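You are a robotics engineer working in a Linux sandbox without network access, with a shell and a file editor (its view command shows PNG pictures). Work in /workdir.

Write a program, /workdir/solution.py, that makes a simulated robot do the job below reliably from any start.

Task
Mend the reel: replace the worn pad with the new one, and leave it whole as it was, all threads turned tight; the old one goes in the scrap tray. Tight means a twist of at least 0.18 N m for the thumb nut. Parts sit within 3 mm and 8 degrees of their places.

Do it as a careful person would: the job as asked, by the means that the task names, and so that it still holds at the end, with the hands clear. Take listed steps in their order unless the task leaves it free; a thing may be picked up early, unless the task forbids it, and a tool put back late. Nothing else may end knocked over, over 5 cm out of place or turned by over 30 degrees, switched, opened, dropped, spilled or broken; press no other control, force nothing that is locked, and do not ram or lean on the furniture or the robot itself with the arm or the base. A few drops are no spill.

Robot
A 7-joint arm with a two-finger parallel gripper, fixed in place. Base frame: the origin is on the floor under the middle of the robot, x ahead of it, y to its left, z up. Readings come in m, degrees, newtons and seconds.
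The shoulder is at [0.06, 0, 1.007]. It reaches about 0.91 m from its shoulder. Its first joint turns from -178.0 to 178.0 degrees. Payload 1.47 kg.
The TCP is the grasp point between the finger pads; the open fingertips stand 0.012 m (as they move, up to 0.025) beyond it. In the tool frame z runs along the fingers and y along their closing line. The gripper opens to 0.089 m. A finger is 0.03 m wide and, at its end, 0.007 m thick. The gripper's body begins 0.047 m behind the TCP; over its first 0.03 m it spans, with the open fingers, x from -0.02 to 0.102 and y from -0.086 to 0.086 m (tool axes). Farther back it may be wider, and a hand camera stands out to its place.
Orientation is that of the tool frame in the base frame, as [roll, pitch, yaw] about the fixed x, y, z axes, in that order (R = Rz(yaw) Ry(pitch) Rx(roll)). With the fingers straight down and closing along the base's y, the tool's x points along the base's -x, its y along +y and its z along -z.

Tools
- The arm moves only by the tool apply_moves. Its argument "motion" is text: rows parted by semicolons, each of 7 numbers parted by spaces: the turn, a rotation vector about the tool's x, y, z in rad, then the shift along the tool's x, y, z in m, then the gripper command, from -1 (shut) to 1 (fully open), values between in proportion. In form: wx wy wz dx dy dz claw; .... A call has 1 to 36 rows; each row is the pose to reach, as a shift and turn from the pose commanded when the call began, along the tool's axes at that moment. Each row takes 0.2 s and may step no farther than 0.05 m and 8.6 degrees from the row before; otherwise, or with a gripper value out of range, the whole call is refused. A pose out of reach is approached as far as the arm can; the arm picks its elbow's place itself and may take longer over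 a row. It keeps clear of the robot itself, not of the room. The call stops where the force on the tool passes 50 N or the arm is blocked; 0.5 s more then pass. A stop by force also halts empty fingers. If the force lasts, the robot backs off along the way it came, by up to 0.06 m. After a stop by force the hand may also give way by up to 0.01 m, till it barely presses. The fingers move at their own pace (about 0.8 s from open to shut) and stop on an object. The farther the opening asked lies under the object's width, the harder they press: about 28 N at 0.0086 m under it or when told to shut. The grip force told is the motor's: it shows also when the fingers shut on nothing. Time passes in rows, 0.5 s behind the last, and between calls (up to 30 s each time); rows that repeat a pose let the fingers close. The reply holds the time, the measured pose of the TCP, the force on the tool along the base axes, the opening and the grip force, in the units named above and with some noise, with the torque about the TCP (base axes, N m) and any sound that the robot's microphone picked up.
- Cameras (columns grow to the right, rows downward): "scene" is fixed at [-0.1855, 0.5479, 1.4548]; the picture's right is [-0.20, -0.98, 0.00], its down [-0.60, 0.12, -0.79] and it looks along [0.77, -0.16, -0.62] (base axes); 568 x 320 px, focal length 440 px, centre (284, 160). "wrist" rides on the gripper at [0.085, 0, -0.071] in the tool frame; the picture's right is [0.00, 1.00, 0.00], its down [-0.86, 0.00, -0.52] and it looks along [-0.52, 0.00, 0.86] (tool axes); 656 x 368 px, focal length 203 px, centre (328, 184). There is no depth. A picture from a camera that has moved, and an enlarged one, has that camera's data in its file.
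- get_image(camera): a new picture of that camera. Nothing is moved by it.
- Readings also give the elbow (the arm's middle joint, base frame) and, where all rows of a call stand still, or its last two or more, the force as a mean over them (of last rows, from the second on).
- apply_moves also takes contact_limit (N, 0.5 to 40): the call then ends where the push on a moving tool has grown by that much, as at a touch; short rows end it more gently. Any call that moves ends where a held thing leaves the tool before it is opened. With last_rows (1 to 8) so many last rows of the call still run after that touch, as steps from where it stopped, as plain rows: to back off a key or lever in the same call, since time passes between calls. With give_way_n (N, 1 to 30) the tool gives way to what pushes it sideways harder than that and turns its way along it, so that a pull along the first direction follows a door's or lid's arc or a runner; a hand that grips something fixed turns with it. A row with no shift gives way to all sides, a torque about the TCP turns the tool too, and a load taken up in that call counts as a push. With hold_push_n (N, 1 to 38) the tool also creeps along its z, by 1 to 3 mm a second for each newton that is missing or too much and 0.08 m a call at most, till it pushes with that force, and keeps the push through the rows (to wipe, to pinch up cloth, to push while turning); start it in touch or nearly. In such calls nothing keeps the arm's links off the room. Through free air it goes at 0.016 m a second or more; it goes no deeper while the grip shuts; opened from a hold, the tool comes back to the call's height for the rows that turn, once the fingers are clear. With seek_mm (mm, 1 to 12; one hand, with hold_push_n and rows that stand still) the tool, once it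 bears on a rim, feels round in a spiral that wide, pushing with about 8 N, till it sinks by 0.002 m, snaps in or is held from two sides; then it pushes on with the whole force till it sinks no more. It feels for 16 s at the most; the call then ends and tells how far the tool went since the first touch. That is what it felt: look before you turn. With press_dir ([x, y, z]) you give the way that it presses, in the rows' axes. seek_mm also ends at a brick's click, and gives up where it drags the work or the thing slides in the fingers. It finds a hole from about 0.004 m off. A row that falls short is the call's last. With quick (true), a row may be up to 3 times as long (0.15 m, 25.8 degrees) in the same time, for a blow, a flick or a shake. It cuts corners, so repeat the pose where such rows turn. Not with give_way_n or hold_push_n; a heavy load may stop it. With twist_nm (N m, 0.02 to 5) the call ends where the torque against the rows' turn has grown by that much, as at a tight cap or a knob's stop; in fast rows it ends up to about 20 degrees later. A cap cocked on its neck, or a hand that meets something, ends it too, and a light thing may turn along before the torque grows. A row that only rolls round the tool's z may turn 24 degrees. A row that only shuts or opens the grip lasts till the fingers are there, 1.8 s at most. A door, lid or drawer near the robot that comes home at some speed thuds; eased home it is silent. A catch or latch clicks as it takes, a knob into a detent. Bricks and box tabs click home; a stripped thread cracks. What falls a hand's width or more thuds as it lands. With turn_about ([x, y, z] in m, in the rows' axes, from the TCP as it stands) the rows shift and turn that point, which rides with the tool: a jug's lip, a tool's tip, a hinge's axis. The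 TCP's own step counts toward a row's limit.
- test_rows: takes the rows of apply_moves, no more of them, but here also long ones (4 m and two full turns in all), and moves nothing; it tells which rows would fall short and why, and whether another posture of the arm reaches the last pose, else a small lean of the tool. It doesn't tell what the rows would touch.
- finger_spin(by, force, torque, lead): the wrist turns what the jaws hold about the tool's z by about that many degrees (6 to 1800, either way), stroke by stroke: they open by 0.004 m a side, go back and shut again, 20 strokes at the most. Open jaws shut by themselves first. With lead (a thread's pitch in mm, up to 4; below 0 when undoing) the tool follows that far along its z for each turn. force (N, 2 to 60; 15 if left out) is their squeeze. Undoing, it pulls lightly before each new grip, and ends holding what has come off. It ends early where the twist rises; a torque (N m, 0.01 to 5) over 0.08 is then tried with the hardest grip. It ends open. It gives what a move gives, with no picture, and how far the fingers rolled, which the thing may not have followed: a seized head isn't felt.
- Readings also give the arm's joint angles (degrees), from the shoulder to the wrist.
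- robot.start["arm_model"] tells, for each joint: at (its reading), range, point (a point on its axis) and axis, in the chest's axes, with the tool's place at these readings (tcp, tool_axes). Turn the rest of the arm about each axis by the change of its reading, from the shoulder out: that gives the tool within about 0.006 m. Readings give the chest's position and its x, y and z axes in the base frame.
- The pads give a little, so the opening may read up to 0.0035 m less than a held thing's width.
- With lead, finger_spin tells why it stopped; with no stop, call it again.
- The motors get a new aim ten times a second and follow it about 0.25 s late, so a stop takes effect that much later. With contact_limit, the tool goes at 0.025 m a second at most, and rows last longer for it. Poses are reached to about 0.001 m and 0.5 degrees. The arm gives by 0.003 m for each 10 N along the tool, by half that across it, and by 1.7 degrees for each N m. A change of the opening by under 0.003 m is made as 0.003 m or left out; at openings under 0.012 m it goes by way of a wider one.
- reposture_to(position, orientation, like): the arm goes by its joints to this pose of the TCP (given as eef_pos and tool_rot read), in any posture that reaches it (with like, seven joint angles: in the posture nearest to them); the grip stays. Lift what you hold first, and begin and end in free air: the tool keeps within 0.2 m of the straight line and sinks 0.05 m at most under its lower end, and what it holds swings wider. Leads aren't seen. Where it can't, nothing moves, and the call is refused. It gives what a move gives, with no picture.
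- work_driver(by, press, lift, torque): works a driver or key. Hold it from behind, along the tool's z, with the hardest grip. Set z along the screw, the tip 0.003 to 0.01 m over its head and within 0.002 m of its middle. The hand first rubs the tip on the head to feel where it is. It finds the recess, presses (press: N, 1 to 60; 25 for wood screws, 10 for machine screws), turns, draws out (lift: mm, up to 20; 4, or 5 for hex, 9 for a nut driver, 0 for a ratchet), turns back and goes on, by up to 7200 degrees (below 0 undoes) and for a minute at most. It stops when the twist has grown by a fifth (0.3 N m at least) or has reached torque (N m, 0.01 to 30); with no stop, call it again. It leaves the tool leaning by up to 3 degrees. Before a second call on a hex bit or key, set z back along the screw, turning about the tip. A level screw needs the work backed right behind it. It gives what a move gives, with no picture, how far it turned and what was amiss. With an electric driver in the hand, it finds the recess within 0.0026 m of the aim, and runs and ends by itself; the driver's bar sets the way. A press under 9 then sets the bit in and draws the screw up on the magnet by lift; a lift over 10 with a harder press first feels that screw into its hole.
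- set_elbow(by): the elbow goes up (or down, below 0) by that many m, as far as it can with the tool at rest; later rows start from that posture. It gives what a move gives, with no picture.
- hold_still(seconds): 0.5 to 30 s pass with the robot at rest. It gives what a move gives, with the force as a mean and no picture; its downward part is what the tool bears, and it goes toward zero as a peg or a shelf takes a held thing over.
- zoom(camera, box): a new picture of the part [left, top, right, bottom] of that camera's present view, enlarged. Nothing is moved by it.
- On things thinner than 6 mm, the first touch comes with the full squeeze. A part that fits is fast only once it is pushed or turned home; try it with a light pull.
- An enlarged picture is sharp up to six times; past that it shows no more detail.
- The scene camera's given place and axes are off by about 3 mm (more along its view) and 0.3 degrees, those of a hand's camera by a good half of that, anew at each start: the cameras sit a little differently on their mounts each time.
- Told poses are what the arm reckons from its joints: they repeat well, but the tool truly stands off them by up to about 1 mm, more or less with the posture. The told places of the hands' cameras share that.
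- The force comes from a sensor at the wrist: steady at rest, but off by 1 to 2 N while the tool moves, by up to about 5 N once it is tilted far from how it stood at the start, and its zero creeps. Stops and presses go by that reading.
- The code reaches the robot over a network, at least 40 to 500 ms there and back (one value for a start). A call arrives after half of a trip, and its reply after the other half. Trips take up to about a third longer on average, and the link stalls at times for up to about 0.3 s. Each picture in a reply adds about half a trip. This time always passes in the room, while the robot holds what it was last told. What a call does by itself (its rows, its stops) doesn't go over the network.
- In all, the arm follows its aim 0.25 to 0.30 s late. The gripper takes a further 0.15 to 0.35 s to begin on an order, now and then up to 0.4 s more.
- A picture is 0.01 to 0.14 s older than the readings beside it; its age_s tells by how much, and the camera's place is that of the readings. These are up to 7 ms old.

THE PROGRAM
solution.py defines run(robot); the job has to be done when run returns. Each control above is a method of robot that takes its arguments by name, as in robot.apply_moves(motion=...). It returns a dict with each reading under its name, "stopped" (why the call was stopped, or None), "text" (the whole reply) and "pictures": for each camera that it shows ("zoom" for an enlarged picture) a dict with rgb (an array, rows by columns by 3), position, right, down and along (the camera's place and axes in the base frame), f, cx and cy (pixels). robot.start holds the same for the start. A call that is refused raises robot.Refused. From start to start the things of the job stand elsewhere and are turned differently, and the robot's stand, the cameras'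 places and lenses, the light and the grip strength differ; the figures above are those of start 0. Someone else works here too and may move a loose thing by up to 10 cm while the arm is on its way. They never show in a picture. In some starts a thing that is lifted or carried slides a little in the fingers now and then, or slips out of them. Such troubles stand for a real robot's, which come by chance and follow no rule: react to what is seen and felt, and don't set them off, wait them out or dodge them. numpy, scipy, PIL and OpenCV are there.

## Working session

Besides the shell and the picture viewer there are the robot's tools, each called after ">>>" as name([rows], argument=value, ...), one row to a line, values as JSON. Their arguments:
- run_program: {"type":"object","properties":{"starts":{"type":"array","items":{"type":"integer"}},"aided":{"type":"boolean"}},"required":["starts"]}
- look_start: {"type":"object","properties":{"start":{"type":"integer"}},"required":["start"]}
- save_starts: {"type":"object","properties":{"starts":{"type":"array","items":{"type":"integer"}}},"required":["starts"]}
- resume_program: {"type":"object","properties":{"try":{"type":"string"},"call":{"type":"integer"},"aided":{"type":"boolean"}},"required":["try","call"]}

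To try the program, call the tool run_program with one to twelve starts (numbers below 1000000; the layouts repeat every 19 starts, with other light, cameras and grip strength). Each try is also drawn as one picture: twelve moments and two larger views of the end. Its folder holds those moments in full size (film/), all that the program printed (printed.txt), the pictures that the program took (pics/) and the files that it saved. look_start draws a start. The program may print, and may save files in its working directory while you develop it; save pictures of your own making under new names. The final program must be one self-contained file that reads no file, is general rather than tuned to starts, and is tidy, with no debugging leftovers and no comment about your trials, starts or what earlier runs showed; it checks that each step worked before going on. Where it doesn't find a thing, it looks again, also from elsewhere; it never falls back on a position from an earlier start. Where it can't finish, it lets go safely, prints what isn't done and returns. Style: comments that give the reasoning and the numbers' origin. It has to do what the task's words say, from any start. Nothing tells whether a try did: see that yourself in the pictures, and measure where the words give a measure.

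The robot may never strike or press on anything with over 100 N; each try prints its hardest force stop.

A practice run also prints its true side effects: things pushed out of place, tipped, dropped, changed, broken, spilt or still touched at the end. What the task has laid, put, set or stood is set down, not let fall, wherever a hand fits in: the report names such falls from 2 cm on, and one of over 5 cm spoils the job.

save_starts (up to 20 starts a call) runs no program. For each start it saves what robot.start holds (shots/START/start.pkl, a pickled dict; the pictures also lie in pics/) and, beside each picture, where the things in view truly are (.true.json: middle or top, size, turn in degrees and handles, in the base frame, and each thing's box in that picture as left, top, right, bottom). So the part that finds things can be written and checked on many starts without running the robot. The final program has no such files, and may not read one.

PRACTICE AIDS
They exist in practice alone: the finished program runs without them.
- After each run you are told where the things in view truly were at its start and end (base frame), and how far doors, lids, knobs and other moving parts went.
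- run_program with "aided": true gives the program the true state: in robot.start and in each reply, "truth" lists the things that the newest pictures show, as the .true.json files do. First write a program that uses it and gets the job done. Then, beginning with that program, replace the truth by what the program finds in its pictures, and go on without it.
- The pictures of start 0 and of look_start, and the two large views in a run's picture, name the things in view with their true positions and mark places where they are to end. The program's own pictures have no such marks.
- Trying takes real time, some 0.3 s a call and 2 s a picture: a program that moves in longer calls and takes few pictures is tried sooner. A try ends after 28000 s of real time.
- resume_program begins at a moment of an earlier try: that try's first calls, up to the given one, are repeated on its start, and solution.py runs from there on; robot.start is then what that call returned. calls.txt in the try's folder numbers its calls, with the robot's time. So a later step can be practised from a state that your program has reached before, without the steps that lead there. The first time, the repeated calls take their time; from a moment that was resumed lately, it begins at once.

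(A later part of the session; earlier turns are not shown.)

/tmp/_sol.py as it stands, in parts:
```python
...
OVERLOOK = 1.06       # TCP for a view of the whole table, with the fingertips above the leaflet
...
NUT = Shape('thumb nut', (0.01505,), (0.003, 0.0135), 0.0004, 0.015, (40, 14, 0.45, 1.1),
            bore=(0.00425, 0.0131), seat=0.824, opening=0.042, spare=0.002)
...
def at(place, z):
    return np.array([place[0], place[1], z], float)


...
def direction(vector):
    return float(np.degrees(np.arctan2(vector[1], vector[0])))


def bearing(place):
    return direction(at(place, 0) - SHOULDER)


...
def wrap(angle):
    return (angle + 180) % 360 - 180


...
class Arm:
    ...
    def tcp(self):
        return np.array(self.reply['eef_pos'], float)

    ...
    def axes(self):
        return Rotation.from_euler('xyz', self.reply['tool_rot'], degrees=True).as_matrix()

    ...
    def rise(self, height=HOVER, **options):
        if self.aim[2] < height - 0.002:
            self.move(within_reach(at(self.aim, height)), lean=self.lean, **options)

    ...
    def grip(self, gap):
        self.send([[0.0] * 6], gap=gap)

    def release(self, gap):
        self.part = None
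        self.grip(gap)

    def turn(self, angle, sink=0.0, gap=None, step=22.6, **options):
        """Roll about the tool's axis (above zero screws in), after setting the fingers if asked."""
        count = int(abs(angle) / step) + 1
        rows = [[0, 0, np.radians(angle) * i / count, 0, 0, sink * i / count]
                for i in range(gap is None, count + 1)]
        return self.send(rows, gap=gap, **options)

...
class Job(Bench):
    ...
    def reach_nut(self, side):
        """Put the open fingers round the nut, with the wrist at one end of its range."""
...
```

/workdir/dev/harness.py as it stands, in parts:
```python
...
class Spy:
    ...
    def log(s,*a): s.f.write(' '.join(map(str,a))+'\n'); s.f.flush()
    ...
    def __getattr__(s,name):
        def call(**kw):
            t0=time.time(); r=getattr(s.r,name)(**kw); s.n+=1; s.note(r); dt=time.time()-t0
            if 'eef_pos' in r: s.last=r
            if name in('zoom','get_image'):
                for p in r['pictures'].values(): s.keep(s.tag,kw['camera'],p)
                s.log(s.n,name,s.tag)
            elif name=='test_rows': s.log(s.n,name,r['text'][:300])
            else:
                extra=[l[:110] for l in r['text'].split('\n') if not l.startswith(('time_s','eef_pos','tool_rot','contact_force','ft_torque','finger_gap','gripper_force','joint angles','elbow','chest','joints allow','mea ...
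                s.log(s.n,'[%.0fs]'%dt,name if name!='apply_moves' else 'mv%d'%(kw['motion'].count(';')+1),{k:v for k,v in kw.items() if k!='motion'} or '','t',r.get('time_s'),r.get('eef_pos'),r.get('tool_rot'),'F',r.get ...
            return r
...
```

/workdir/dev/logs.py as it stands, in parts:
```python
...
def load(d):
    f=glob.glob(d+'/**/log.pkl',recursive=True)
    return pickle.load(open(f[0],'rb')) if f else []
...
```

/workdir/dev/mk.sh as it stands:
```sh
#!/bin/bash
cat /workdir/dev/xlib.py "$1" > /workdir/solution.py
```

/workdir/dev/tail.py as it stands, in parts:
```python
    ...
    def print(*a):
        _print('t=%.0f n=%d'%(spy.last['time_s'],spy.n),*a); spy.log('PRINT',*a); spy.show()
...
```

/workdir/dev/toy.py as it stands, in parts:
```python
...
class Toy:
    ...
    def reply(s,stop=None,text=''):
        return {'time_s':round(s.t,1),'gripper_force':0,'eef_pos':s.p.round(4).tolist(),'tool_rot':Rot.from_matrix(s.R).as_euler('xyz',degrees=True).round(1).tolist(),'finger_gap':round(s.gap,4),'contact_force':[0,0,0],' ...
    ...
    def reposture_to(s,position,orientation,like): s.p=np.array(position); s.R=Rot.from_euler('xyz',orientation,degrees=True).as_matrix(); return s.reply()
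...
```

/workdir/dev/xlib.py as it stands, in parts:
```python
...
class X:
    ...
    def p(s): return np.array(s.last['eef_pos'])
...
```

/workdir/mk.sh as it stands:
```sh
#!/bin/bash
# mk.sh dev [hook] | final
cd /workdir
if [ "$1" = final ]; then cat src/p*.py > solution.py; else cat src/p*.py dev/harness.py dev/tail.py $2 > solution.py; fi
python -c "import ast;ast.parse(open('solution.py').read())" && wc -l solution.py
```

>>> run_program(starts=[58,60,63,69,70,72,75,57,68,74,59,66], aided=true)

```text
start 58: the program ran to its end; ended at 525 s after 268 calls; force stops 0; side effects: none; picture: runs/013_start58/film.png
truly, at the start (base frame, m): reel base middle [0.404, 0.517, 0.789], turned -19.0 degrees; new pad middle [0.47, 0.274, 0.744], turned 122.0 degrees; white reel flange middle [0.404, 0.517, 0.79], turned -19.0 degrees; satin ribbon roll middle [0.404, 0.517, 0.795], turned -19.0 degrees; blue reel flange middle [0.404, 0.517, 0.816], turned -19.0 degrees; thumb nut middle [0.404, 0.517, 0.831], turned -19.0 degrees; scrap tray top [0.552, 0.365, 0.744], turned 147.0 degrees; green serger cone middle [0.071, 0.665, 0.787], turned -135.0 degrees
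truly, at the end (base frame, m): reel base middle [0.404, 0.517, 0.789], turned -19.0 degrees; white reel flange middle [0.405, 0.518, 0.79], turned -20.0 degrees; satin ribbon roll middle [0.405, 0.518, 0.795], turned -18.0 degrees; blue reel flange middle [0.404, 0.518, 0.816], turned -21.0 degrees; thumb nut middle [0.404, 0.517, 0.831], turned 19.0 degrees; worn pad middle [0.553, 0.365, 0.748], turned -145.0 degrees; scrap tray top [0.552, 0.365, 0.744], turned 147.0 degrees; scrap tray middle [0.552, 0.365, 0.75], turned 147.0 degrees; leaflet middle [0.637, 0.677, 0.873], turned -29.0 degrees; thread mast middle [0.191, 0.785, 0.835], turned -135.0 degrees; mast block middle [0.191, 0.785, 0.76], turned -45.0 degrees
undo twists [-0.05, 0.11, 0.04, 0.11, 0.01, 0.01, 0.09, 0.07, -0.06, -0.07, -0.08, -0.09, 0.04, 0.03]
t=522 n=266 Done: the reel is whole with the new pad, the nut is tight and the worn pad is in the tray.
real min 39

start 60: the program ran to its end; ended at 410 s after 266 calls; force stops 0; side effects: none; picture: runs/013_start60/film.png
truly, at the start (base frame, m): reel base middle [0.337, 0.45, 0.789], turned -46.0 degrees; new pad middle [0.413, 0.326, 0.744], turned -116.0 degrees; white reel flange middle [0.337, 0.45, 0.79], turned -46.0 degrees; satin ribbon roll middle [0.337, 0.45, 0.795], turned -46.0 degrees; blue reel flange middle [0.337, 0.45, 0.816], turned -46.0 degrees; thumb nut middle [0.337, 0.45, 0.831], turned -46.0 degrees; scrap tray top [0.485, 0.228, 0.744], turned -28.0 degrees; scrap tray middle [0.485, 0.228, 0.75], turned -28.0 degrees; leaflet middle [0.535, 0.533, 0.873], turned -40.0 degrees; leaf pair middle [0.583, 0.053, 0.744], turned -70.0 degrees; pink blossom middle [0.658, 0.12, 0.744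], turned -135.0 degrees; flower center middle [0.527, 0.004, 0.748], turned -135.0 degrees
truly, at the end (base frame, m): reel base middle [0.336, 0.45, 0.789], turned -46.0 degrees; white reel flange middle [0.337, 0.45, 0.79], turned -46.0 degrees; satin ribbon roll middle [0.338, 0.451, 0.795], turned -46.0 degrees; blue reel flange middle [0.336, 0.45, 0.816], turned -45.0 degrees; thumb nut middle [0.336, 0.45, 0.831], turned 6.0 degrees; worn pad middle [0.486, 0.228, 0.748], turned -174.0 degrees; scrap tray top [0.485, 0.228, 0.744], turned -28.0 degrees; leaflet middle [0.535, 0.533, 0.873], turned -40.0 degrees; scrap tray middle [0.485, 0.228, 0.75], turned -28.0 degrees; thread mast middle [0.085, 0.75, 0.835], turned -135.0 degrees; mast block middle [0.085, 0.75, 0.76], turned -45.0 degrees; green serger cone middle [-0.035, 0.629, 0.787], turned -135.0 degrees
undo twists [-0.04, 0.18, 0.12, 0.21, 0.19, 0.1, -0.01, 0.18, 0.05, 0.01, 0.11, 0.11, -0.01, 0.02]
t=407 n=264 Done: the reel is whole with the new pad, the nut is tight and the worn pad is in the tray.
real min 33

start 63: the program ran to its end; ended at 433 s after 283 calls; force stops 0; side effects: none; picture: runs/013_start63/film.png
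truly, at the start (base frame, m): reel base middle [0.421, 0.413, 0.789], turned -45.0 degrees; new pad middle [0.551, 0.174, 0.744], turned 72.0 degrees; white reel flange middle [0.421, 0.413, 0.79], turned -45.0 degrees; satin ribbon roll middle [0.421, 0.413, 0.795], turned -45.0 degrees; blue reel flange middle [0.421, 0.413, 0.816], turned -45.0 degrees; thumb nut middle [0.421, 0.413, 0.831], turned -45.0 degrees; scrap tray top [0.608, 0.304, 0.744], turned -44.0 degrees; flower center middle [0.633, 0.039, 0.748], turned -135.0 degrees; leaf pair middle [0.689, 0.089, 0.744], turned -70.0 degrees; scrap tray middle [0.608, 0.304, 0.75], turned -44.0 degrees; leaf pair middle [0.686, -0.021, 0.744], turned -35.0 degrees
truly, at the end (base frame, m): reel base middle [0.421, 0.413, 0.789], turned -45.0 degrees; white reel flange middle [0.421, 0.414, 0.79], turned -41.0 degrees; satin ribbon roll middle [0.421, 0.413, 0.795], turned -46.0 degrees; blue reel flange middle [0.421, 0.414, 0.816], turned -42.0 degrees; thumb nut middle [0.421, 0.413, 0.831], turned 8.0 degrees; worn pad middle [0.607, 0.304, 0.748], turned -180.0 degrees; scrap tray top [0.608, 0.304, 0.744], turned -44.0 degrees; scrap tray middle [0.608, 0.304, 0.75], turned -44.0 degrees; leaflet middle [0.638, 0.623, 0.873], turned -40.0 degrees; thread mast middle [0.191, 0.785, 0.835], turned -135.0 degrees
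t=229 n=142 Trying again: the white flange slipped out of the fingers.
undo twists [-0.03, 0.27, 0.2, 0.2, 0.16, 0.09, 0.16, 0.18, 0.03, -0.0, -0.02, -0.0, 0.03, 0.06]
t=431 n=281 Done: the reel is whole with the new pad, the nut is tight and the worn pad is in the tray.
real min 34

start 69: the program ran to its end; ended at 488 s after 266 calls; force stops 0; side effects: none; picture: runs/013_start69/film.png
truly, at the start (base frame, m): reel base middle [0.344, 0.293, 0.789], turned -109.0 degrees; new pad middle [0.385, 0.135, 0.744], turned -138.0 degrees; white reel flange middle [0.344, 0.293, 0.79], turned -109.0 degrees; satin ribbon roll middle [0.344, 0.293, 0.795], turned -109.0 degrees; blue reel flange middle [0.344, 0.293, 0.816], turned -109.0 degrees; thumb nut middle [0.344, 0.293, 0.831], turned -109.0 degrees; scrap tray top [0.59, 0.234, 0.744], turned -41.0 degrees; green serger cone middle [0.0, 0.594, 0.787], turned -135.0 degrees; thread mast middle [0.12, 0.714, 0.835], turned -135.0 degrees
truly, at the end (base frame, m): reel base middle [0.344, 0.293, 0.789], turned -109.0 degrees; white reel flange middle [0.345, 0.293, 0.79], turned -109.0 degrees; satin ribbon roll middle [0.345, 0.293, 0.795], turned -110.0 degrees; blue reel flange middle [0.344, 0.293, 0.816], turned -110.0 degrees; thumb nut middle [0.344, 0.293, 0.831], turned -50.0 degrees; worn pad middle [0.591, 0.234, 0.748], turned 111.0 degrees; scrap tray top [0.59, 0.234, 0.744], turned -41.0 degrees; scrap tray middle [0.59, 0.234, 0.75], turned -41.0 degrees; leaflet middle [0.614, 0.535, 0.873], turned -49.0 degrees
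undo twists [0.01, 0.12, 0.04, -0.07, -0.1, -0.03, -0.05, -0.05, 0.02, -0.07, -0.09, 0.01, -0.05, -0.06]
t=485 n=264 Done: the reel is whole with the new pad, the nut is tight and the worn pad is in the tray.
real min 36

start 70: the program ran to its end; ended at 65 s after 54 calls; force stops 0; side effects: none; picture: runs/013_start70/film.png
truly, at the start (base frame, m): reel base middle [0.507, 0.503, 0.789], turned -63.0 degrees; new pad middle [0.669, 0.216, 0.744], turned -130.0 degrees; white reel flange middle [0.507, 0.503, 0.79], turned -63.0 degrees; satin ribbon roll middle [0.507, 0.503, 0.795], turned -63.0 degrees; blue reel flange middle [0.507, 0.503, 0.816], turned -63.0 degrees; thumb nut middle [0.507, 0.503, 0.831], turned -63.0 degrees; scrap tray top [0.666, 0.394, 0.744], turned -50.0 degrees
truly, at the end (base frame, m): reel base middle [0.507, 0.503, 0.789], turned -63.0 degrees; new pad middle [0.669, 0.216, 0.744], turned -130.0 degrees; white reel flange middle [0.507, 0.503, 0.79], turned -63.0 degrees; satin ribbon roll middle [0.507, 0.503, 0.795], turned -63.0 degrees; blue reel flange middle [0.507, 0.503, 0.816], turned -63.0 degrees; thumb nut middle [0.507, 0.503, 0.831], turned -63.0 degrees; scrap tray top [0.666, 0.394, 0.744], turned -50.0 degrees; thread mast middle [0.262, 0.785, 0.835], turned -135.0 degrees; green serger cone middle [0.141, 0.665, 0.787], turned -135.0 degrees; scrap tray middle [0.666, 0.394, 0.75], turned -50.0 degrees; leaflet middle [0.616, 0.723, 0.873], turned -53.0 degrees
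t=10 n=7 Trying again: the arm fell short of a place.
t=21 n=15 Trying again: the arm fell short of a place.
t=31 n=23 Trying again: the arm fell short of a place.
t=40 n=31 Trying again: the arm fell short of a place.
t=52 n=39 Trying again: the arm fell short of a place.
t=63 n=47 Trying again: the arm fell short of a place.
t=63 n=47 Stopped, as six attempts failed.  Not done: find the reel, the new pad and the tray; take off the thumb nut; take off the blue flange; take off the ribbon roll; take off the white flange; lay the worn pad in the scrap tray; put on the new pad; put on the white flange; put on the ribbon roll; put on the blue flange; screw the thumb nut on tight.
real min 3

start 72: the program ran to its end; ended at 398 s after 261 calls; force stops 0; side effects: none; picture: runs/013_start72/film.png
truly, at the start (base frame, m): reel base middle [0.296, 0.492, 0.789], turned -17.0 degrees; new pad middle [0.368, 0.248, 0.744], turned -86.0 degrees; white reel flange middle [0.296, 0.492, 0.79], turned -17.0 degrees; satin ribbon roll middle [0.296, 0.492, 0.795], turned -17.0 degrees; blue reel flange middle [0.296, 0.492, 0.816], turned -17.0 degrees; thumb nut middle [0.296, 0.492, 0.831], turned -17.0 degrees; scrap tray top [0.486, 0.394, 0.744], turned 64.0 degrees; scrap tray middle [0.486, 0.394, 0.75], turned 64.0 degrees; thread mast middle [0.085, 0.75, 0.835], turned -135.0 degrees
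truly, at the end (base frame, m): reel base middle [0.296, 0.492, 0.789], turned -17.0 degrees; white reel flange middle [0.296, 0.493, 0.79], turned -18.0 degrees; satin ribbon roll middle [0.296, 0.493, 0.795], turned -18.0 degrees; blue reel flange middle [0.296, 0.493, 0.816], turned -18.0 degrees; thumb nut middle [0.296, 0.492, 0.831], turned 24.0 degrees; worn pad middle [0.486, 0.395, 0.748], turned -66.0 degrees; scrap tray top [0.486, 0.394, 0.744], turned 64.0 degrees; scrap tray middle [0.486, 0.394, 0.75], turned 64.0 degrees; leaflet middle [0.573, 0.637, 0.873], turned -40.0 degrees; thread mast middle [0.085, 0.75, 0.835], turned -135.0 degrees; mast block middle [0.085, 0.75, 0.76], turned -45.0 degrees; green serger cone middle [-0.035, 0.629, 0.787], turned -135.0 degrees
undo twists [0.06, 0.25, 0.26, 0.12, -0.01, 0.03, 0.14, 0.09, 0.14, 0.1, -0.04, 0.02, 0.04, 0.05]
t=396 n=259 Done: the reel is whole with the new pad, the nut is tight and the worn pad is in the tray.
real min 32

start 75: the program ran to its end; ended at 443 s after 263 calls; force stops 0; side effects: none; picture: runs/013_start75/film.png
truly, at the start (base frame, m): reel base middle [0.424, 0.418, 0.789], turned 1.0 degrees; new pad middle [0.487, 0.238, 0.744], turned 176.0 degrees; white reel flange middle [0.424, 0.418, 0.79], turned 1.0 degrees; satin ribbon roll middle [0.424, 0.418, 0.795], turned 1.0 degrees; blue reel flange middle [0.424, 0.418, 0.816], turned 1.0 degrees; thumb nut middle [0.424, 0.418, 0.831], turned 1.0 degrees; scrap tray top [0.606, 0.337, 0.744], turned -48.0 degrees; green serger cone middle [0.071, 0.665, 0.787], turned -135.0 degrees; cone holder middle [-0.028, 0.721, 0.76], turned -135.0 degrees
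truly, at the end (base frame, m): reel base middle [0.424, 0.418, 0.789], turned 3.0 degrees; white reel flange middle [0.424, 0.419, 0.79], turned 5.0 degrees; blue reel flange middle [0.424, 0.418, 0.816], turned 6.0 degrees; thumb nut middle [0.424, 0.418, 0.831], turned 55.0 degrees; worn pad middle [0.608, 0.337, 0.748], turned 41.0 degrees; scrap tray top [0.606, 0.337, 0.744], turned -48.0 degrees; scrap tray middle [0.606, 0.337, 0.75], turned -48.0 degrees; leaflet middle [0.639, 0.593, 0.873], turned -35.0 degrees; thread mast middle [0.191, 0.785, 0.835], turned -135.0 degrees
undo twists [0.11, 0.13, 0.12, 0.03, 0.12, 0.11, -0.03, 0.03, 0.11, 0.01, 0.01, 0.06, 0.04, 0.05]
t=440 n=261 Done: the reel is whole with the new pad, the nut is tight and the worn pad is in the tray.
real min 35

start 57: the program ran to its end; ended at 470 s after 296 calls; force stops 0; side effects: none; picture: runs/013_start57/film.png
truly, at the start (base frame, m): reel base middle [0.443, 0.56, 0.789], turned -80.0 degrees; new pad middle [0.553, 0.438, 0.744], turned 175.0 degrees; white reel flange middle [0.443, 0.56, 0.79], turned -80.0 degrees; satin ribbon roll middle [0.443, 0.56, 0.795], turned -80.0 degrees; blue reel flange middle [0.443, 0.56, 0.816], turned -80.0 degrees; thumb nut middle [0.443, 0.56, 0.831], turned -80.0 degrees; scrap tray top [0.602, 0.305, 0.744], turned -30.0 degrees; scrap tray middle [0.602, 0.305, 0.75], turned -30.0 degrees; flower center middle [0.633, 0.039, 0.748], turned -135.0 degrees; leaf pair middle [0.689, 0.089, 0.744], turned -70.0 degrees; pink blossom middle [0.764, 0.156, 0.744], turned -135.0 degrees
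truly, at the end (base frame, m): reel base middle [0.443, 0.56, 0.789], turned -80.0 degrees; white reel flange middle [0.443, 0.56, 0.79], turned -80.0 degrees; satin ribbon roll middle [0.444, 0.561, 0.795], turned -80.0 degrees; blue reel flange middle [0.442, 0.561, 0.816], turned -80.0 degrees; thumb nut middle [0.443, 0.56, 0.831], turned -33.0 degrees; worn pad middle [0.601, 0.304, 0.748], turned 151.0 degrees; scrap tray top [0.602, 0.305, 0.744], turned -30.0 degrees; leaflet middle [0.607, 0.695, 0.873], turned -45.0 degrees; thread mast middle [0.191, 0.785, 0.835], turned -135.0 degrees; scrap tray middle [0.602, 0.305, 0.75], turned -30.0 degrees; mast block middle [0.191, 0.785, 0.76], turned -45.0 degrees; green serger cone middle [0.071, 0.665, 0.787], turned -135.0 degrees
t=229 n=137 Trying again: the new pad sat badly in the fingers.
undo twists [0.09, 0.25, 0.16, 0.12, 0.17, 0.19, 0.17, 0.16, 0.13, 0.05, 0.13, 0.08, 0.03, 0.04]
t=468 n=294 Done: the reel is whole with the new pad, the nut is tight and the worn pad is in the tray.
real min 36

start 68: the program ran to its end; ended at 559 s after 290 calls; force stops 0; side effects: none; picture: runs/013_start68/film.png
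truly, at the start (base frame, m): reel base middle [0.525, 0.5, 0.789], turned -60.0 degrees; new pad middle [0.484, 0.186, 0.744], turned 109.0 degrees; white reel flange middle [0.525, 0.5, 0.79], turned -60.0 degrees; satin ribbon roll middle [0.525, 0.5, 0.795], turned -60.0 degrees; blue reel flange middle [0.525, 0.5, 0.816], turned -60.0 degrees; thumb nut middle [0.525, 0.5, 0.831], turned -60.0 degrees; scrap tray top [0.629, 0.328, 0.744], turned 155.0 degrees
truly, at the end (base frame, m): reel base middle [0.525, 0.5, 0.789], turned -59.0 degrees; white reel flange middle [0.525, 0.5, 0.79], turned -57.0 degrees; satin ribbon roll middle [0.526, 0.501, 0.795], turned -59.0 degrees; blue reel flange middle [0.526, 0.5, 0.816], turned -59.0 degrees; thumb nut middle [0.525, 0.5, 0.831], turned -8.0 degrees; worn pad middle [0.628, 0.327, 0.748], turned -169.0 degrees; scrap tray top [0.629, 0.328, 0.744], turned 155.0 degrees; leaflet middle [0.703, 0.654, 0.873], turned -45.0 degrees; scrap tray middle [0.629, 0.328, 0.75], turned 155.0 degrees; thread mast middle [0.226, 0.75, 0.835], turned -135.0 degrees; mast block middle [0.226, 0.75, 0.76], turned -45.0 degrees
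undo twists [-0.03, 0.06, 0.07, 0.12, 0.1, -0.04, 0.08, 0.11, 0.14, 0.03, -0.05, 0.07, 0.1, -0.02]
t=555 n=288 Done: the reel is whole with the new pad, the nut is tight and the worn pad is in the tray.
real min 41

start 74: the program ran to its end; ended at 525 s after 284 calls; force stops 0; side effects: none; picture: runs/013_start74/film.png
truly, at the start (base frame, m): reel base middle [0.414, 0.596, 0.789], turned 25.0 degrees; new pad middle [0.342, 0.423, 0.744], turned 21.0 degrees; white reel flange middle [0.414, 0.596, 0.79], turned 25.0 degrees; satin ribbon roll middle [0.414, 0.596, 0.795], turned 25.0 degrees; blue reel flange middle [0.414, 0.596, 0.816], turned 25.0 degrees; thumb nut middle [0.414, 0.596, 0.831], turned 25.0 degrees; scrap tray top [0.587, 0.469, 0.744], turned -32.0 degrees
truly, at the end (base frame, m): reel base middle [0.415, 0.596, 0.789], turned 25.0 degrees; white reel flange middle [0.415, 0.596, 0.79], turned 17.0 degrees; satin ribbon roll middle [0.415, 0.597, 0.795], turned 22.0 degrees; blue reel flange middle [0.414, 0.596, 0.816], turned -74.0 degrees; thumb nut middle [0.415, 0.596, 0.831], turned 65.0 degrees; worn pad middle [0.587, 0.47, 0.748], turned -126.0 degrees; scrap tray top [0.587, 0.469, 0.744], turned -32.0 degrees; scrap tray middle [0.587, 0.469, 0.75], turned -32.0 degrees; leaflet middle [0.626, 0.803, 0.873], turned -51.0 degrees; thread mast middle [0.155, 0.891, 0.835], turned -135.0 degrees; mast block middle [0.155, 0.891, 0.76], turned -45.0 degrees
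t=321 n=173 Trying again: the blue flange slipped out of the fingers.
undo twists [0.12, 0.14, 0.11, 0.03, 0.06, 0.12, 0.15, 0.06, 0.11, 0.06, -0.0, 0.06, 0.04, 0.04]
t=522 n=282 Done: the reel is whole with the new pad, the nut is tight and the worn pad is in the tray.
real min 40

start 59: the program ran to its end; ended at 454 s after 282 calls; force stops 0; side effects: none; picture: runs/013_start59/film.png
truly, at the start (base frame, m): reel base middle [0.436, 0.534, 0.789], turned -52.0 degrees; new pad middle [0.243, 0.553, 0.744], turned 88.0 degrees; white reel flange middle [0.436, 0.534, 0.79], turned -52.0 degrees; satin ribbon roll middle [0.436, 0.534, 0.795], turned -52.0 degrees; blue reel flange middle [0.436, 0.534, 0.816], turned -52.0 degrees; thumb nut middle [0.436, 0.534, 0.831], turned -52.0 degrees; scrap tray top [0.444, 0.283, 0.744], turned 116.0 degrees; scrap tray middle [0.444, 0.283, 0.75], turned 116.0 degrees; flower center middle [0.527, 0.145, 0.748], turned -135.0 degrees
truly, at the end (base frame, m): reel base middle [0.436, 0.534, 0.789], turned -52.0 degrees; white reel flange middle [0.436, 0.535, 0.79], turned -51.0 degrees; satin ribbon roll middle [0.436, 0.536, 0.795], turned -51.0 degrees; blue reel flange middle [0.436, 0.535, 0.816], turned -53.0 degrees; thumb nut middle [0.436, 0.534, 0.831], turned -3.0 degrees; worn pad middle [0.445, 0.283, 0.748], turned -72.0 degrees; scrap tray top [0.444, 0.283, 0.744], turned 116.0 degrees; leaflet middle [0.506, 0.76, 0.873], turned -40.0 degrees; scrap tray middle [0.444, 0.283, 0.75], turned 116.0 degrees; pink blossom middle [0.658, 0.262, 0.744], turned -135.0 degrees; leaf pair middle [0.583, 0.195, 0.744], turned -70.0 degrees; flower center middle [0.527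, 0.145, 0.748], turned -135.0 degrees
undo twists [0.09, 0.12, 0.25, 0.16, 0.14, 0.21, 0.12, 0.08, -0.14, 0.14, 0.06, 0.08, -0.0, -0.0]
t=451 n=280 Done: the reel is whole with the new pad, the nut is tight and the worn pad is in the tray.
real min 36

start 66: the program ran to its end; ended at 421 s after 277 calls; force stops 0; side effects: none; picture: runs/013_start66/film.png
truly, at the start (base frame, m): reel base middle [0.236, 0.422, 0.789], turned -107.0 degrees; new pad middle [0.469, 0.107, 0.744], turned 97.0 degrees; white reel flange middle [0.236, 0.422, 0.79], turned -107.0 degrees; blue reel flange middle [0.236, 0.422, 0.816], turned -107.0 degrees; thumb nut middle [0.236, 0.422, 0.831], turned -107.0 degrees; scrap tray top [0.474, 0.294, 0.744], turned 2.0 degrees; scrap tray middle [0.474, 0.294, 0.75], turned 2.0 degrees; leaf pair middle [0.583, 0.053, 0.744], turned -70.0 degrees; flower center middle [0.527, 0.004, 0.748], turned -135.0 degrees; pink blossom middle [0.658, 0.12, 0.744], turned -135.0 degrees
truly, at the end (base frame, m): reel base middle [0.236, 0.421, 0.789], turned -107.0 degrees; white reel flange middle [0.236, 0.421, 0.79], turned -110.0 degrees; blue reel flange middle [0.236, 0.421, 0.816], turned -109.0 degrees; thumb nut middle [0.236, 0.421, 0.831], turned -62.0 degrees; worn pad middle [0.473, 0.294, 0.748], turned 122.0 degrees; scrap tray top [0.474, 0.294, 0.744], turned 2.0 degrees; scrap tray middle [0.474, 0.294, 0.75], turned 2.0 degrees; thread mast middle [0.085, 0.75, 0.835], turned -135.0 degrees; leaflet middle [0.518, 0.651, 0.873], turned -49.0 degrees; green serger cone middle [-0.035, 0.629, 0.787], turned -135.0 degrees; mast block middle [0.085, 0.75, 0.76], turned -45.0 degrees
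undo twists [0.13, 0.16, 0.08, 0.08, 0.16, 0.11, 0.07, 0.12, 0.03, 0.03, 0.05, 0.07, 0.07, 0.04]
t=418 n=275 Done: the reel is whole with the new pad, the nut is tight and the worn pad is in the tray.
real min 34
```

```bash
cd /workdir && head -22 runs/013_start70/log.txt | cut -c1-330; grep -n "fell short\|out of reach" runs/013_start70/calls.txt | head -3 | cut -c1-400; sed -n 1,12p runs/013_start70/calls.txt | cut -c1-200
```

```text
1 [6s] mv10  t 2.9 [0.4123, 0.4037, 1.0607] [-180.0, 0.1, -156.4] F [0.4, 0.5, -0.2] T [-0.05, 0.03, -0.01] gap 0.0889 0.1 j7 -136.6  
2 get_image 
      fit prepare>find_reel>fit_reel reel 1.00 white 1.00 blue 0.93 thumb 0.72 | thumb nut [0.5087, 0.5019, 0.824] tilt 0.0 reel [0.5086, 0.502] yaw 116.7
3 [4s] mv2  t 4.6 [0.4632, 0.3561, 1.0598] [179.7, -0.1, -163.2] F [-0.1, 0.2, 0.0] T [-0.02, -0.01, 0.0] gap 0.0889 0.1 j7 -138.0  
4 get_image 
5 [5s] mv4  t 7.1 [0.3704, 0.4389, 1.0613] [179.6, 0.2, -150.3] F [0.0, 0.0, -0.1] T [0.0, -0.01, -0.01] gap 0.0889 0.1 j7 -131.8  
6 get_image 
7 [6s] mv7  t 10.2 [0.3704, 0.4388, 1.0611] [179.6, 0.2, -150.3] F [0.0, 0.2, 0.1] T [-0.02, 0.01, -0.01] gap 0.0889 0.0 j7 -131.8  ['out of reach, approached as far as the arm can: row 1 (row 1: joint 1 at its end (1 is at the shoulder); short']
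PRINT Trying again: the arm fell short of a place.
    reel base [0.507, 0.503, 0.789] -63.0 0 [0.74, 0.838] 7
    new pad [0.669, 0.216, 0.744] -130.0 0 [0.74, 0.749] 7
    white reel flange [0.507, 0.503, 0.79] -63.0 0 [0.779, 0.801] 7
    satin ribbon roll [0.507, 0.503, 0.795] -63.0 0 [0.783, 0.808] 7
    blue reel flange [0.507, 0.503, 0.816] -63.0 0 [0.808, 0.824] 7
    thumb nut [0.507, 0.503, 0.831] -63.0 0 [0.824, 0.839] 7
    scrap tray [0.666, 0.394, 0.75] -50.0 0 [0.74, 0.76] 7
8 [2s] mv1  t 11.2 [0.3705, 0.4388, 1.0611] [179.6, 0.2, -150.3] F [0.1, 0.2, -0.1] T [-0.02, 0.02, -0.01] gap 0.0889 0.0 j7 -131.8  
9 [3s] mv2  t 12.5 [0.4111, 0.4035, 1.0594] [-180.0, -0.1, -156.0] F [-0.2, 0.4, -0.5] T [-0.06, -0.03, -0.02] gap 0.0889 0.1 j7 -131.6  
10 get_image 
      fit prepare>find_reel>fit_reel reel 1.00 white 1.00 blue 0.92 thumb 0.69 | thumb nut [0.5081, 0.5021, 0.824] tilt 0.0 reel [0.5081, 0.5022] yaw 116.6
11 [4s] mv2  t 14.3 [0.4625, 0.3563, 1.0604] [180.0, 0.0, -163.7] F [-0.2, 0.6, 0.0] T [-0.09, -0.01, -0.01] gap 0.0889 0.2 j7 -131.4  
12 get_image 
1 2.9 s apply_moves
2 3.0 s get_image
3 4.6 s apply_moves
4 4.8 s get_image
5 7.1 s apply_moves
6 7.3 s get_image
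7 10.2 s apply_moves
8 11.2 s apply_moves
9 12.5 s apply_moves
10 12.7 s get_image
11 14.3 s apply_moves
12 14.5 s get_image
```

```bash
cd /workdir && for s in 69 58; do echo == $s; grep -B16 -A14 BREAKAWAY runs/013_start$s/log.txt | grep -v zoom | sed -E 's/\[[0-9]+s\] //; s/ t [0-9.]+//; s/fit tighten>//' | cut -c1-170; done
```

```text
== 69
216 mv36 {'twist_nm': 0.15} [0.3439, 0.2929, 0.8514] [179.9, 0.1, -72.1] F [-0.1, -0.8, 0.0] T [0.04, 0.08, -0.11] gap 0.0292 28.3 j7 117.1 STOP in row 33: the torque gre
217 mv1  [0.3439, 0.2929, 0.8514] [179.9, 0.1, -73.3] F [0.5, -0.3, -0.3] T [0.06, 0.09, 0.07] gap 0.0292 27.9 j7 118.3  
218 mv1  [0.3439, 0.2929, 0.8514] [179.9, 0.1, -75.5] F [0.7, -0.7, -0.2] T [0.06, 0.13, 0.04] gap 0.0289 27.8 j7 120.5  
219 mv1  [0.3439, 0.2929, 0.8514] [179.9, 0.1, -77.6] F [0.3, -0.7, -0.1] T [0.08, 0.07, 0.01] gap 0.0289 27.7 j7 122.6  
220 mv1  [0.3438, 0.2929, 0.8514] [179.9, 0.1, -79.7] F [0.6, -0.4, -0.3] T [0.06, 0.09, -0.04] gap 0.0285 27.8 j7 124.6  
221 mv1  [0.3438, 0.2928, 0.8514] [180.0, 0.1, -81.5] F [2.3, 0.7, -0.3] T [-0.02, 0.29, 0.04] gap 0.0281 28.1 j7 126.4  
222 mv1  [0.3438, 0.2928, 0.8514] [179.9, 0.1, -83.5] F [-0.4, -1.7, 0.6] T [0.13, 0.01, 0.14] gap 0.0281 27.5 j7 128.4  
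223 mv1  [0.3438, 0.2928, 0.8514] [-180.0, 0.1, -85.4] F [-0.1, -1.2, 1.5] T [-0.04, 0.28, 0.15] gap 0.0281 28.3 j7 130.4  
224 mv1  [0.3438, 0.2928, 0.8513] [179.9, 0.1, -87.4] F [0.5, -1.0, -0.4] T [0.23, -0.17, 0.12] gap 0.0281 27.8 j7 132.3  
225 mv1  [0.3438, 0.2928, 0.8513] [179.9, 0.1, -89.2] F [1.9, 0.4, -0.3] T [0.03, 0.15, 0.23] gap 0.0278 27.6 j7 134.2  
226 mv1  [0.3438, 0.2928, 0.8513] [179.9, 0.1, -91.2] F [-0.4, -1.9, 1.0] T [0.12, 0.01, 0.26] gap 0.0278 28.6 j7 136.2  
227 mv1  [0.3438, 0.2928, 0.8513] [179.9, 0.1, -93.1] F [1.0, -0.5, -0.4] T [-0.04, 0.17, 0.27] gap 0.0278 27.7 j7 138.1  
228 mv1  [0.3438, 0.2928, 0.8513] [179.9, 0.1, -93.7] F [0.5, -0.6, -0.4] T [0.09, 0.09, 0.01] gap 0.0422 0.0 j7 138.7  
229 mv1  [0.3436, 0.2931, 0.8852] [-180.0, 0.1, -93.7] F [1.1, -0.4, -0.5] T [0.07, 0.17, 0.01] gap 0.0422 0.0 j7 136.9  
      check_top>see_reel>fit_reel reel 1.00 white 0.80 blue 1.00 thumb 1.00 | thumb nut [0.344, 0.293, 0.8246] tilt 0.0 reel [0.344, 0.2931] yaw 70.5
BREAKAWAY
231 mv2  [0.3437, 0.293, 0.8848] [179.9, 0.1, -93.7] F [0.7, -0.7, -0.7] T [0.09, 0.11, 0.01] gap 0.0422 0.0 j7 136.9  
      fit reach_nut>check_top>see_reel>fit_reel reel 1.00 white 0.80 blue 1.00 thumb 0.98 | thumb nut [0.3441, 0.2931, 0.8246] tilt 0.0 reel [0.344, 0.2931] yaw 70.6
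233 mv9 {'contact_limit': 4} [0.3439, 0.2929, 0.8515] [179.9, 0.0, -93.7] F [0.4, -0.5, -0.3] T [0.08, 0.04, 0.02] gap 0.0422 0.2 j7 138.7  
234 mv1  [0.3439, 0.2929, 0.8518] [179.9, 0.1, -93.7] F [1.0, 0.0, -0.4] T [0.19, -0.1, -0.13] gap 0.0278 28.2 j7 138.7  
235 mv1  [0.3439, 0.2929, 0.8518] [179.9, 0.1, -92.5] F [1.4, 0.5, -0.4] T [-0.01, -0.02, -0.2] gap 0.0278 28.2 j7 137.5  
236 mv3  [0.3439, 0.2929, 0.8518] [179.9, 0.1, -92.2] F [-0.5, -1.0, 0.8] T [-0.05, -0.02, -0.01] gap 0.0278 28.0 j7 137.2  
237 mv1  [0.3439, 0.2929, 0.8518] [179.9, 0.1, -90.9] F [0.2, -0.9, -0.3] T [0.16, -0.15, -0.17] gap 0.0278 27.6 j7 135.9  
238 mv3  [0.3439, 0.2929, 0.8518] [179.9, 0.1, -90.8] F [0.3, -0.7, -0.1] T [0.16, -0.18, -0.12] gap 0.0278 27.8 j7 135.8  
239 mv1  [0.3439, 0.2929, 0.8518] [179.9, 0.1, -89.4] F [1.2, 1.0, -0.1] T [0.14, 0.07, 0.0] gap 0.0278 27.8 j7 134.4  
240 mv3  [0.3439, 0.2929, 0.8518] [179.9, 0.1, -89.3] F [1.7, 0.2, -0.2] T [0.28, 0.0, -0.04] gap 0.0278 27.7 j7 134.2  
241 mv1  [0.3439, 0.2929, 0.8518] [179.9, 0.1, -87.9] F [0.0, -0.7, 0.3] T [0.24, 0.01, -0.11] gap 0.0278 27.5 j7 132.9  
242 mv3  [0.3439, 0.2929, 0.8518] [179.9, 0.1, -87.7] F [1.9, 0.9, -0.2] T [0.05, 0.17, 0.07] gap 0.0278 28.4 j7 132.7  
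243 mv1  [0.3439, 0.2929, 0.8518] [179.9, 0.1, -86.3] F [-0.2, -1.0, 1.9] T [-0.01, 0.38, -0.1] gap 0.0278 28.0 j7 131.3  
== 58
      run_down>reach_nut>check_top>see_reel>fit_reel reel 1.00 white 0.90 blue 1.00 thumb 0.96 | thumb nut [0.4045, 0.517, 0.8266] tilt 0.0 reel [0.4044, 0.517] yaw 160.9
219 mv36 {'twist_nm': 0.15} [0.4043, 0.5175, 0.8513] [179.5, -0.2, -101.4] F [-3.4, -0.9, 0.3] T [0.12, -0.08, 0.05] gap 0.0275 27.1 j7 138.9  
220 mv15  [0.405, 0.5175, 0.8519] [179.8, -0.6, -146.1] F [-0.2, 0.4, 0.3] T [-0.04, -0.03, 0.02] gap 0.0419 0.0 j7 -152.6  
      run_down>reach_nut>check_top>see_reel>fit_reel reel 1.00 white 0.87 blue 0.98 thumb 0.93 | thumb nut [0.4045, 0.517, 0.8254] tilt 0.0 reel [0.4044, 0.5171] yaw 160.
222 mv36 {'twist_nm': 0.15} [0.4039, 0.5177, 0.8504] [179.6, 0.2, -58.2] F [-1.2, 1.3, 0.4] T [-0.31, 0.13, -0.04] gap 0.0275 28.4 j7 98.8 STOP in row 33: the torque grew
223 mv1  [0.404, 0.5177, 0.8504] [179.6, 0.3, -59.4] F [-2.0, -1.1, 0.4] T [0.13, -0.22, 0.19] gap 0.0275 27.9 j7 100.0  
224 mv1  [0.404, 0.5177, 0.8503] [179.6, 0.3, -61.3] F [-1.5, -0.3, 1.1] T [-0.23, 0.08, 0.25] gap 0.0275 27.8 j7 101.7  
225 mv1  [0.4039, 0.5177, 0.8503] [179.6, 0.3, -63.3] F [0.2, 1.0, 0.2] T [-0.17, 0.11, 0.32] gap 0.0275 27.6 j7 103.5  
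226 mv1  [0.4039, 0.5177, 0.8502] [179.7, 0.4, -65.2] F [-1.6, -1.0, 1.1] T [0.01, -0.23, 0.24] gap 0.0275 27.7 j7 105.3  
227 mv1  [0.4039, 0.5177, 0.8502] [179.7, 0.4, -67.2] F [-0.4, -0.4, 0.2] T [0.09, -0.25, 0.28] gap 0.0275 27.5 j7 107.2  
228 mv1  [0.4039, 0.5177, 0.8501] [179.7, 0.2, -69.2] F [1.1, 1.1, 0.1] T [-0.01, -0.1, 0.41] gap 0.0275 27.3 j7 109.1  
229 mv1  [0.4039, 0.5178, 0.8502] [179.7, 0.3, -69.9] F [-0.4, 0.4, 0.2] T [-0.05, -0.05, 0.02] gap 0.0419 0.0 j7 109.7  
230 mv1  [0.4037, 0.5175, 0.8846] [179.8, 0.3, -69.9] F [-0.2, 0.5, 0.3] T [-0.06, -0.04, 0.01] gap 0.0419 0.0 j7 111.0  
      check_top>see_reel>fit_reel reel 0.98 white 0.83 blue 1.00 thumb 1.00 | thumb nut [0.4045, 0.517, 0.8241] tilt 0.0 reel [0.4045, 0.5171] yaw 160.8
BREAKAWAY
232 mv2  [0.4041, 0.5175, 0.8849] [179.9, 0.2, -69.9] F [-0.3, 0.4, 0.2] T [-0.04, -0.05, 0.01] gap 0.0419 0.1 j7 111.0  
      fit reach_nut>check_top>see_reel>fit_reel reel 1.00 white 0.83 blue 1.00 thumb 1.00 | thumb nut [0.4045, 0.517, 0.8241] tilt 0.0 reel [0.4045, 0.5171] yaw 160.8
234 mv1  [0.405, 0.5173, 0.8849] [179.8, 0.2, -69.9] F [-0.2, 0.4, 0.2] T [-0.04, -0.03, 0.01] gap 0.0419 0.0 j7 110.9  
235 mv9 {'contact_limit': 4} [0.4047, 0.5168, 0.8509] [179.8, 0.2, -69.9] F [-0.4, 0.4, 0.2] T [-0.04, -0.05, 0.03] gap 0.0419 0.1 j7 110.0  
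236 mv1  [0.4044, 0.5167, 0.8512] [179.8, 0.2, -69.8] F [-1.1, -0.5, 0.7] T [-0.1, 0.3, 0.12] gap 0.0282 28.1 j7 110.0  
237 mv1  [0.4044, 0.5167, 0.8512] [179.8, 0.2, -68.8] F [-1.0, 0.8, 0.2] T [-0.02, -0.04, -0.3] gap 0.0275 28.1 j7 109.0  
238 mv3  [0.4044, 0.5167, 0.8512] [179.8, 0.2, -68.3] F [-1.1, -0.2, 1.4] T [-0.25, 0.15, 0.05] gap 0.0275 27.7 j7 108.6  
239 mv1  [0.4045, 0.5167, 0.8512] [179.8, 0.2, -67.2] F [-1.6, -0.3, 1.6] T [-0.18, -0.02, -0.19] gap 0.0275 28.1 j7 107.6  
240 mv3  [0.4045, 0.5167, 0.8511] [179.8, 0.2, -66.8] F [-1.6, -0.5, 0.7] T [0.11, -0.37, -0.11] gap 0.0275 27.6 j7 107.3  
241 mv1  [0.4045, 0.5167, 0.8511] [179.8, 0.2, -65.7] F [0.7, 1.9, 0.3] T [-0.19, 0.16, -0.2] gap 0.0275 27.4 j7 106.3  
242 mv3  [0.4045, 0.5167, 0.8511] [179.8, 0.2, -65.4] F [1.2, 1.8, 0.3] T [-0.1, 0.14, -0.04] gap 0.0275 27.8 j7 106.0  
243 mv1  [0.4045, 0.5167, 0.851] [179.8, 0.2, -64.3] F [-1.8, -0.3, 1.7] T [-0.06, -0.25, -0.24] gap 0.0275 28.2 j7 105.0  
244 mv3  [0.4045, 0.5167, 0.851] [179.8, 0.2, -64.1] F [-1.8, -0.4, 1.6] T [-0.08, -0.24, -0.11] gap 0.0275 27.2 j7 104.7  
```

>>> save_starts(starts=[70])

```text
shots/70: start.pkl, pics/000_scene.true.json, pics/000_wrist.true.json
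```

```bash
cd /workdir && python - <<'E'
import pickle,glob,numpy as np
for f in sorted(glob.glob('shots/*/start.pkl'),key=lambda f:int(f.split('/')[1])):
    s=pickle.load(open(f,'rb')); print(f.split('/')[1],s['eef_pos'],s['tool_rot'],s['joint angles'],s['elbow'])
print(s['arm_model']); print([k for k in s])
E
ls runs/013_start70 runs/013_start70/pics | head -20; cat runs/013_start70/printed.txt | head -3
```

```text
0 [0.3721, 0.1218, 1.0405] [180.0, 0.0, 180.0] [71.1, -37.7, -37.3, 130.3, -22.0, 81.9, -136.7] [0.0429, -0.149, 1.264]
1 [-0.0084, 0.5311, 1.0591] [-179.9, 0.0, 179.9] [97.1, 11.4, 0.2, 87.7, -0.1, 81.0, -82.5] [0.0462, 0.1091, 1.2841]
2 [0.2601, 0.4181, 1.0241] [180.0, 0.0, -180.0] [63.7, -2.9, 0.7, 110.7, 0.0, 72.1, -115.6] [0.076, 0.0339, 1.302]
3 [-0.0181, 0.3652, 1.0514] [180.0, 0.0, -180.0] [101.3, -20.5, 0.7, 123.6, 0.2, 77.0, -78.1] [0.07, -0.0531, 1.2999]
4 [0.0978, 0.3701, 1.1109] [-179.9, 0.0, 180.0] [83.2, -19.8, 0.8, 113.2, 0.3, 86.7, -96.1] [0.0529, -0.05, 1.2999]
5 [0.3269, 0.422, 1.0702] [-180.0, 0.0, -180.0] [56.2, 4.0, 1.5, 95.3, -0.1, 80.7, -122.3] [0.0989, 0.061, 1.296]
6 [0.0489, 0.3595, 1.0388] [180.0, 0.0, 180.0] [90.5, -23.2, 1.1, 127.8, 0.4, 75.3, -88.6] [0.0601, -0.067, 1.2971]
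7 [0.3597, 0.2921, 1.1048] [179.9, 0.1, 180.0] [41.3, -11.4, 2.5, 106.5, 0.5, 84.8, -136.2] [0.0539, -0.0019, 1.305]
8 [0.3803, 0.0935, 1.0734] [-179.9, 0.0, 180.0] [68.1, -38.0, -36.6, 124.9, -21.6, 87.4, -141.2] [0.034, -0.1481, 1.2641]
9 [0.4008, 0.2681, 1.056] [180.0, 0.0, -180.0] [38.9, -8.9, -0.7, 111.9, -0.1, 76.9, -141.8] [0.065, 0.0041, 1.3049]
10 [0.3423, 0.3807, 1.0167] [180.0, 0.0, -180.0] [52.4, -0.7, 1.0, 109.6, 0.0, 71.1, -126.6] [0.0891, 0.039, 1.301]
11 [0.3319, 0.2952, 1.0289] [-180.0, 0.0, -179.9] [45.6, -14.9, 1.5, 122.2, 0.5, 72.7, -133.1] [0.042, -0.0171, 1.3041]
12 [0.1079, 0.395, 1.0618] [-179.8, 0.1, -179.9] [82.5, -15.6, 0.6, 117.5, 0.0, 78.3, -97.0] [0.0559, -0.0279, 1.3028]
13 [0.3253, 0.4117, 1.0498] [179.9, 0.0, -180.0] [56.2, 1.9, 1.0, 101.1, 0.0, 76.9, -122.8] [0.094, 0.052, 1.2981]
14 [0.4165, 0.204, 1.0623] [180.0, 0.1, -179.9] [66.6, -16.1, -31.9, 115.1, -8.6, 78.7, -142.7] [0.0699, -0.0459, 1.3009]
15 [0.0145, 0.4645, 1.1102] [-179.9, 0.0, 180.0] [95.1, -1.7, 0.4, 95.3, 0.0, 86.4, -84.4] [0.0561, 0.044, 1.301]
16 [0.1183, 0.3651, 1.0472] [-179.9, 0.0, -179.9] [80.2, -21.2, 0.6, 124.7, 0.2, 76.5, -99.4] [0.0501, -0.056, 1.2991]
17 [0.0986, 0.3733, 1.0315] [179.9, 0.1, -179.9] [83.3, -20.1, 0.7, 126.4, 0.2, 73.6, -96.1] [0.0531, -0.0511, 1.3]
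18 [0.4386, 0.3023, 1.0314] [180.0, 0.0, -180.0] [37.6, 1.1, 1.0, 105.0, 0.0, 73.9, -141.4] [0.105, 0.036, 1.2988]
70 [0.3911, 0.014, 1.1146] [179.9, 0.1, 179.9] [84.6, -54.3, -44.7, 115.3, -36.4, 105.7, -136.7] [0.076, -0.2189, 1.208]
{'at': [84.55, -54.34, -44.72, 115.34, -36.39, 105.68, -136.69], 'range': [[-175.0, 175.0], [-116.0, 118.0], [-175.0, 175.0], [-3.0, 181.0], [-175.0, 175.0], [-95.0, 178.0], [-175.0, 175.0]], 'point': [[0.06, 0.0, 0.0], [0.06, 0.0, 0.0], [0.0374, -0.237, 0.1708], [0.0762, -0.2189, 0.2011], [0.3357, -0.0385, 0.3544], [0.3357, -0.0385, 0.3544], [0.3912, 0.0137, 0.2575]], 'axis': [[0.0, 0.0, 1.0], [-0.9955, 0.0949, 0.0], [-0.0771, -0.8089, 0.5829], [-0.6684, 0.4758, 0.5717], [0.7016, 0.6584, 0.2724], [-0.6845, 0.729, 0.001], [0.0009, 0.0023, -1.0]], 'slides': [False, False, False, False, False, False, False], 'tcp': [0.3913, 0.014, 0.1077], 'tool_axes': [[-1.0, 0.0019, -0.0009], [0.0019, 1.0, 0.0023], [0.0009, 0.0023, -1.0]]}
['stopped', 'text', 'time_s', 'eef_pos', 'tool_rot', 'contact_force', 'ft_torque', 'finger_gap', 'gripper_force', 'joint angles', 'elbow', 'chest position', 'chest axes', 'pictures', 'arm_model']
runs/013_start70:
calls.txt
film
film.png
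log.pkl
log.txt
pics
printed.txt
solution.py

runs/013_start70/pics:
000_scene.json
000_scene.png
000_wrist.json
000_wrist.png
002_wrist.json
002_wrist.png
004_wrist.json
004_wrist.png
007_wrist.json
t=10 n=7 Trying again: the arm fell short of a place.
t=21 n=15 Trying again: the arm fell short of a place.
t=31 n=23 Trying again: the arm fell short of a place.
```

```bash
cd /workdir && sed -i "s/'j7',r\['joint angles'\]\[6\]/'J',[round(a) for a in r['joint angles']]/" dev/harness.py && cat > dev/hook_tq.py <<'E'

def HOOK(job,spy):
    prepare=job.prepare; arm=job.arm
    def exp():
        b=bearing(arm.tcp); p=at(arm.tcp,max(arm.tcp[2],OVERLOOK))
        try:
            arm.reply=spy.reposture_to(position=p.tolist(),orientation=[180,0,wrap(b+120)],like=[b,0,0,100,0,80,-120]); arm.aim,arm.aim_axes=arm.tcp,arm.axes
        except spy.Refused as e: spy.log('REFUSED',e)
        prepare()
        job.reach_nut(0); arm.grip(0)
        def st(tag):
            T=arm.reply['ft_torque'][2]; h=[spy.hold_still(seconds=0.5) for _ in range(3)]
            spy.log('TQ',tag,'hand %.1f'%direction(arm.axes[:,0]),'nut',spy.truth['thumb nut']['yaw'],'base',spy.truth['reel base']['yaw'],'blue',spy.truth['blue reel flange']['yaw'],'gap',arm.gap,'T',T,[r['ft_torque'][2] for r in h])
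            return h[-1]
        spy.log(st('grip')['text'])
        for i in range(12): arm.turn(-2.5); st('undo')
        arm.grip(NUT.opening); arm.grip(0)
        for i in range(16): arm.turn(2.5); st('do')
        arm.grip(NUT.opening); st('open'); arm.grip(0)
        for i in range(12): arm.turn(-2.5); st('undo')
        arm.grip(NUT.opening)
        r=arm.reply=spy.finger_spin(by=90,torque=0.3,lead=1.25); spy.log(r['text']); arm.aim,arm.aim_axes=arm.tcp,arm.axes
        arm.grip(NUT.opening); st('spun'); arm.grip(0)
        for i in range(12): arm.turn(-2.5); st('undo')
        arm.release(NUT.opening); arm.rise()
        raise KeyError('end')
    job.prepare=exp
E
./mk.sh dev dev/hook_tq.py
```

```text
1383 solution.py
```

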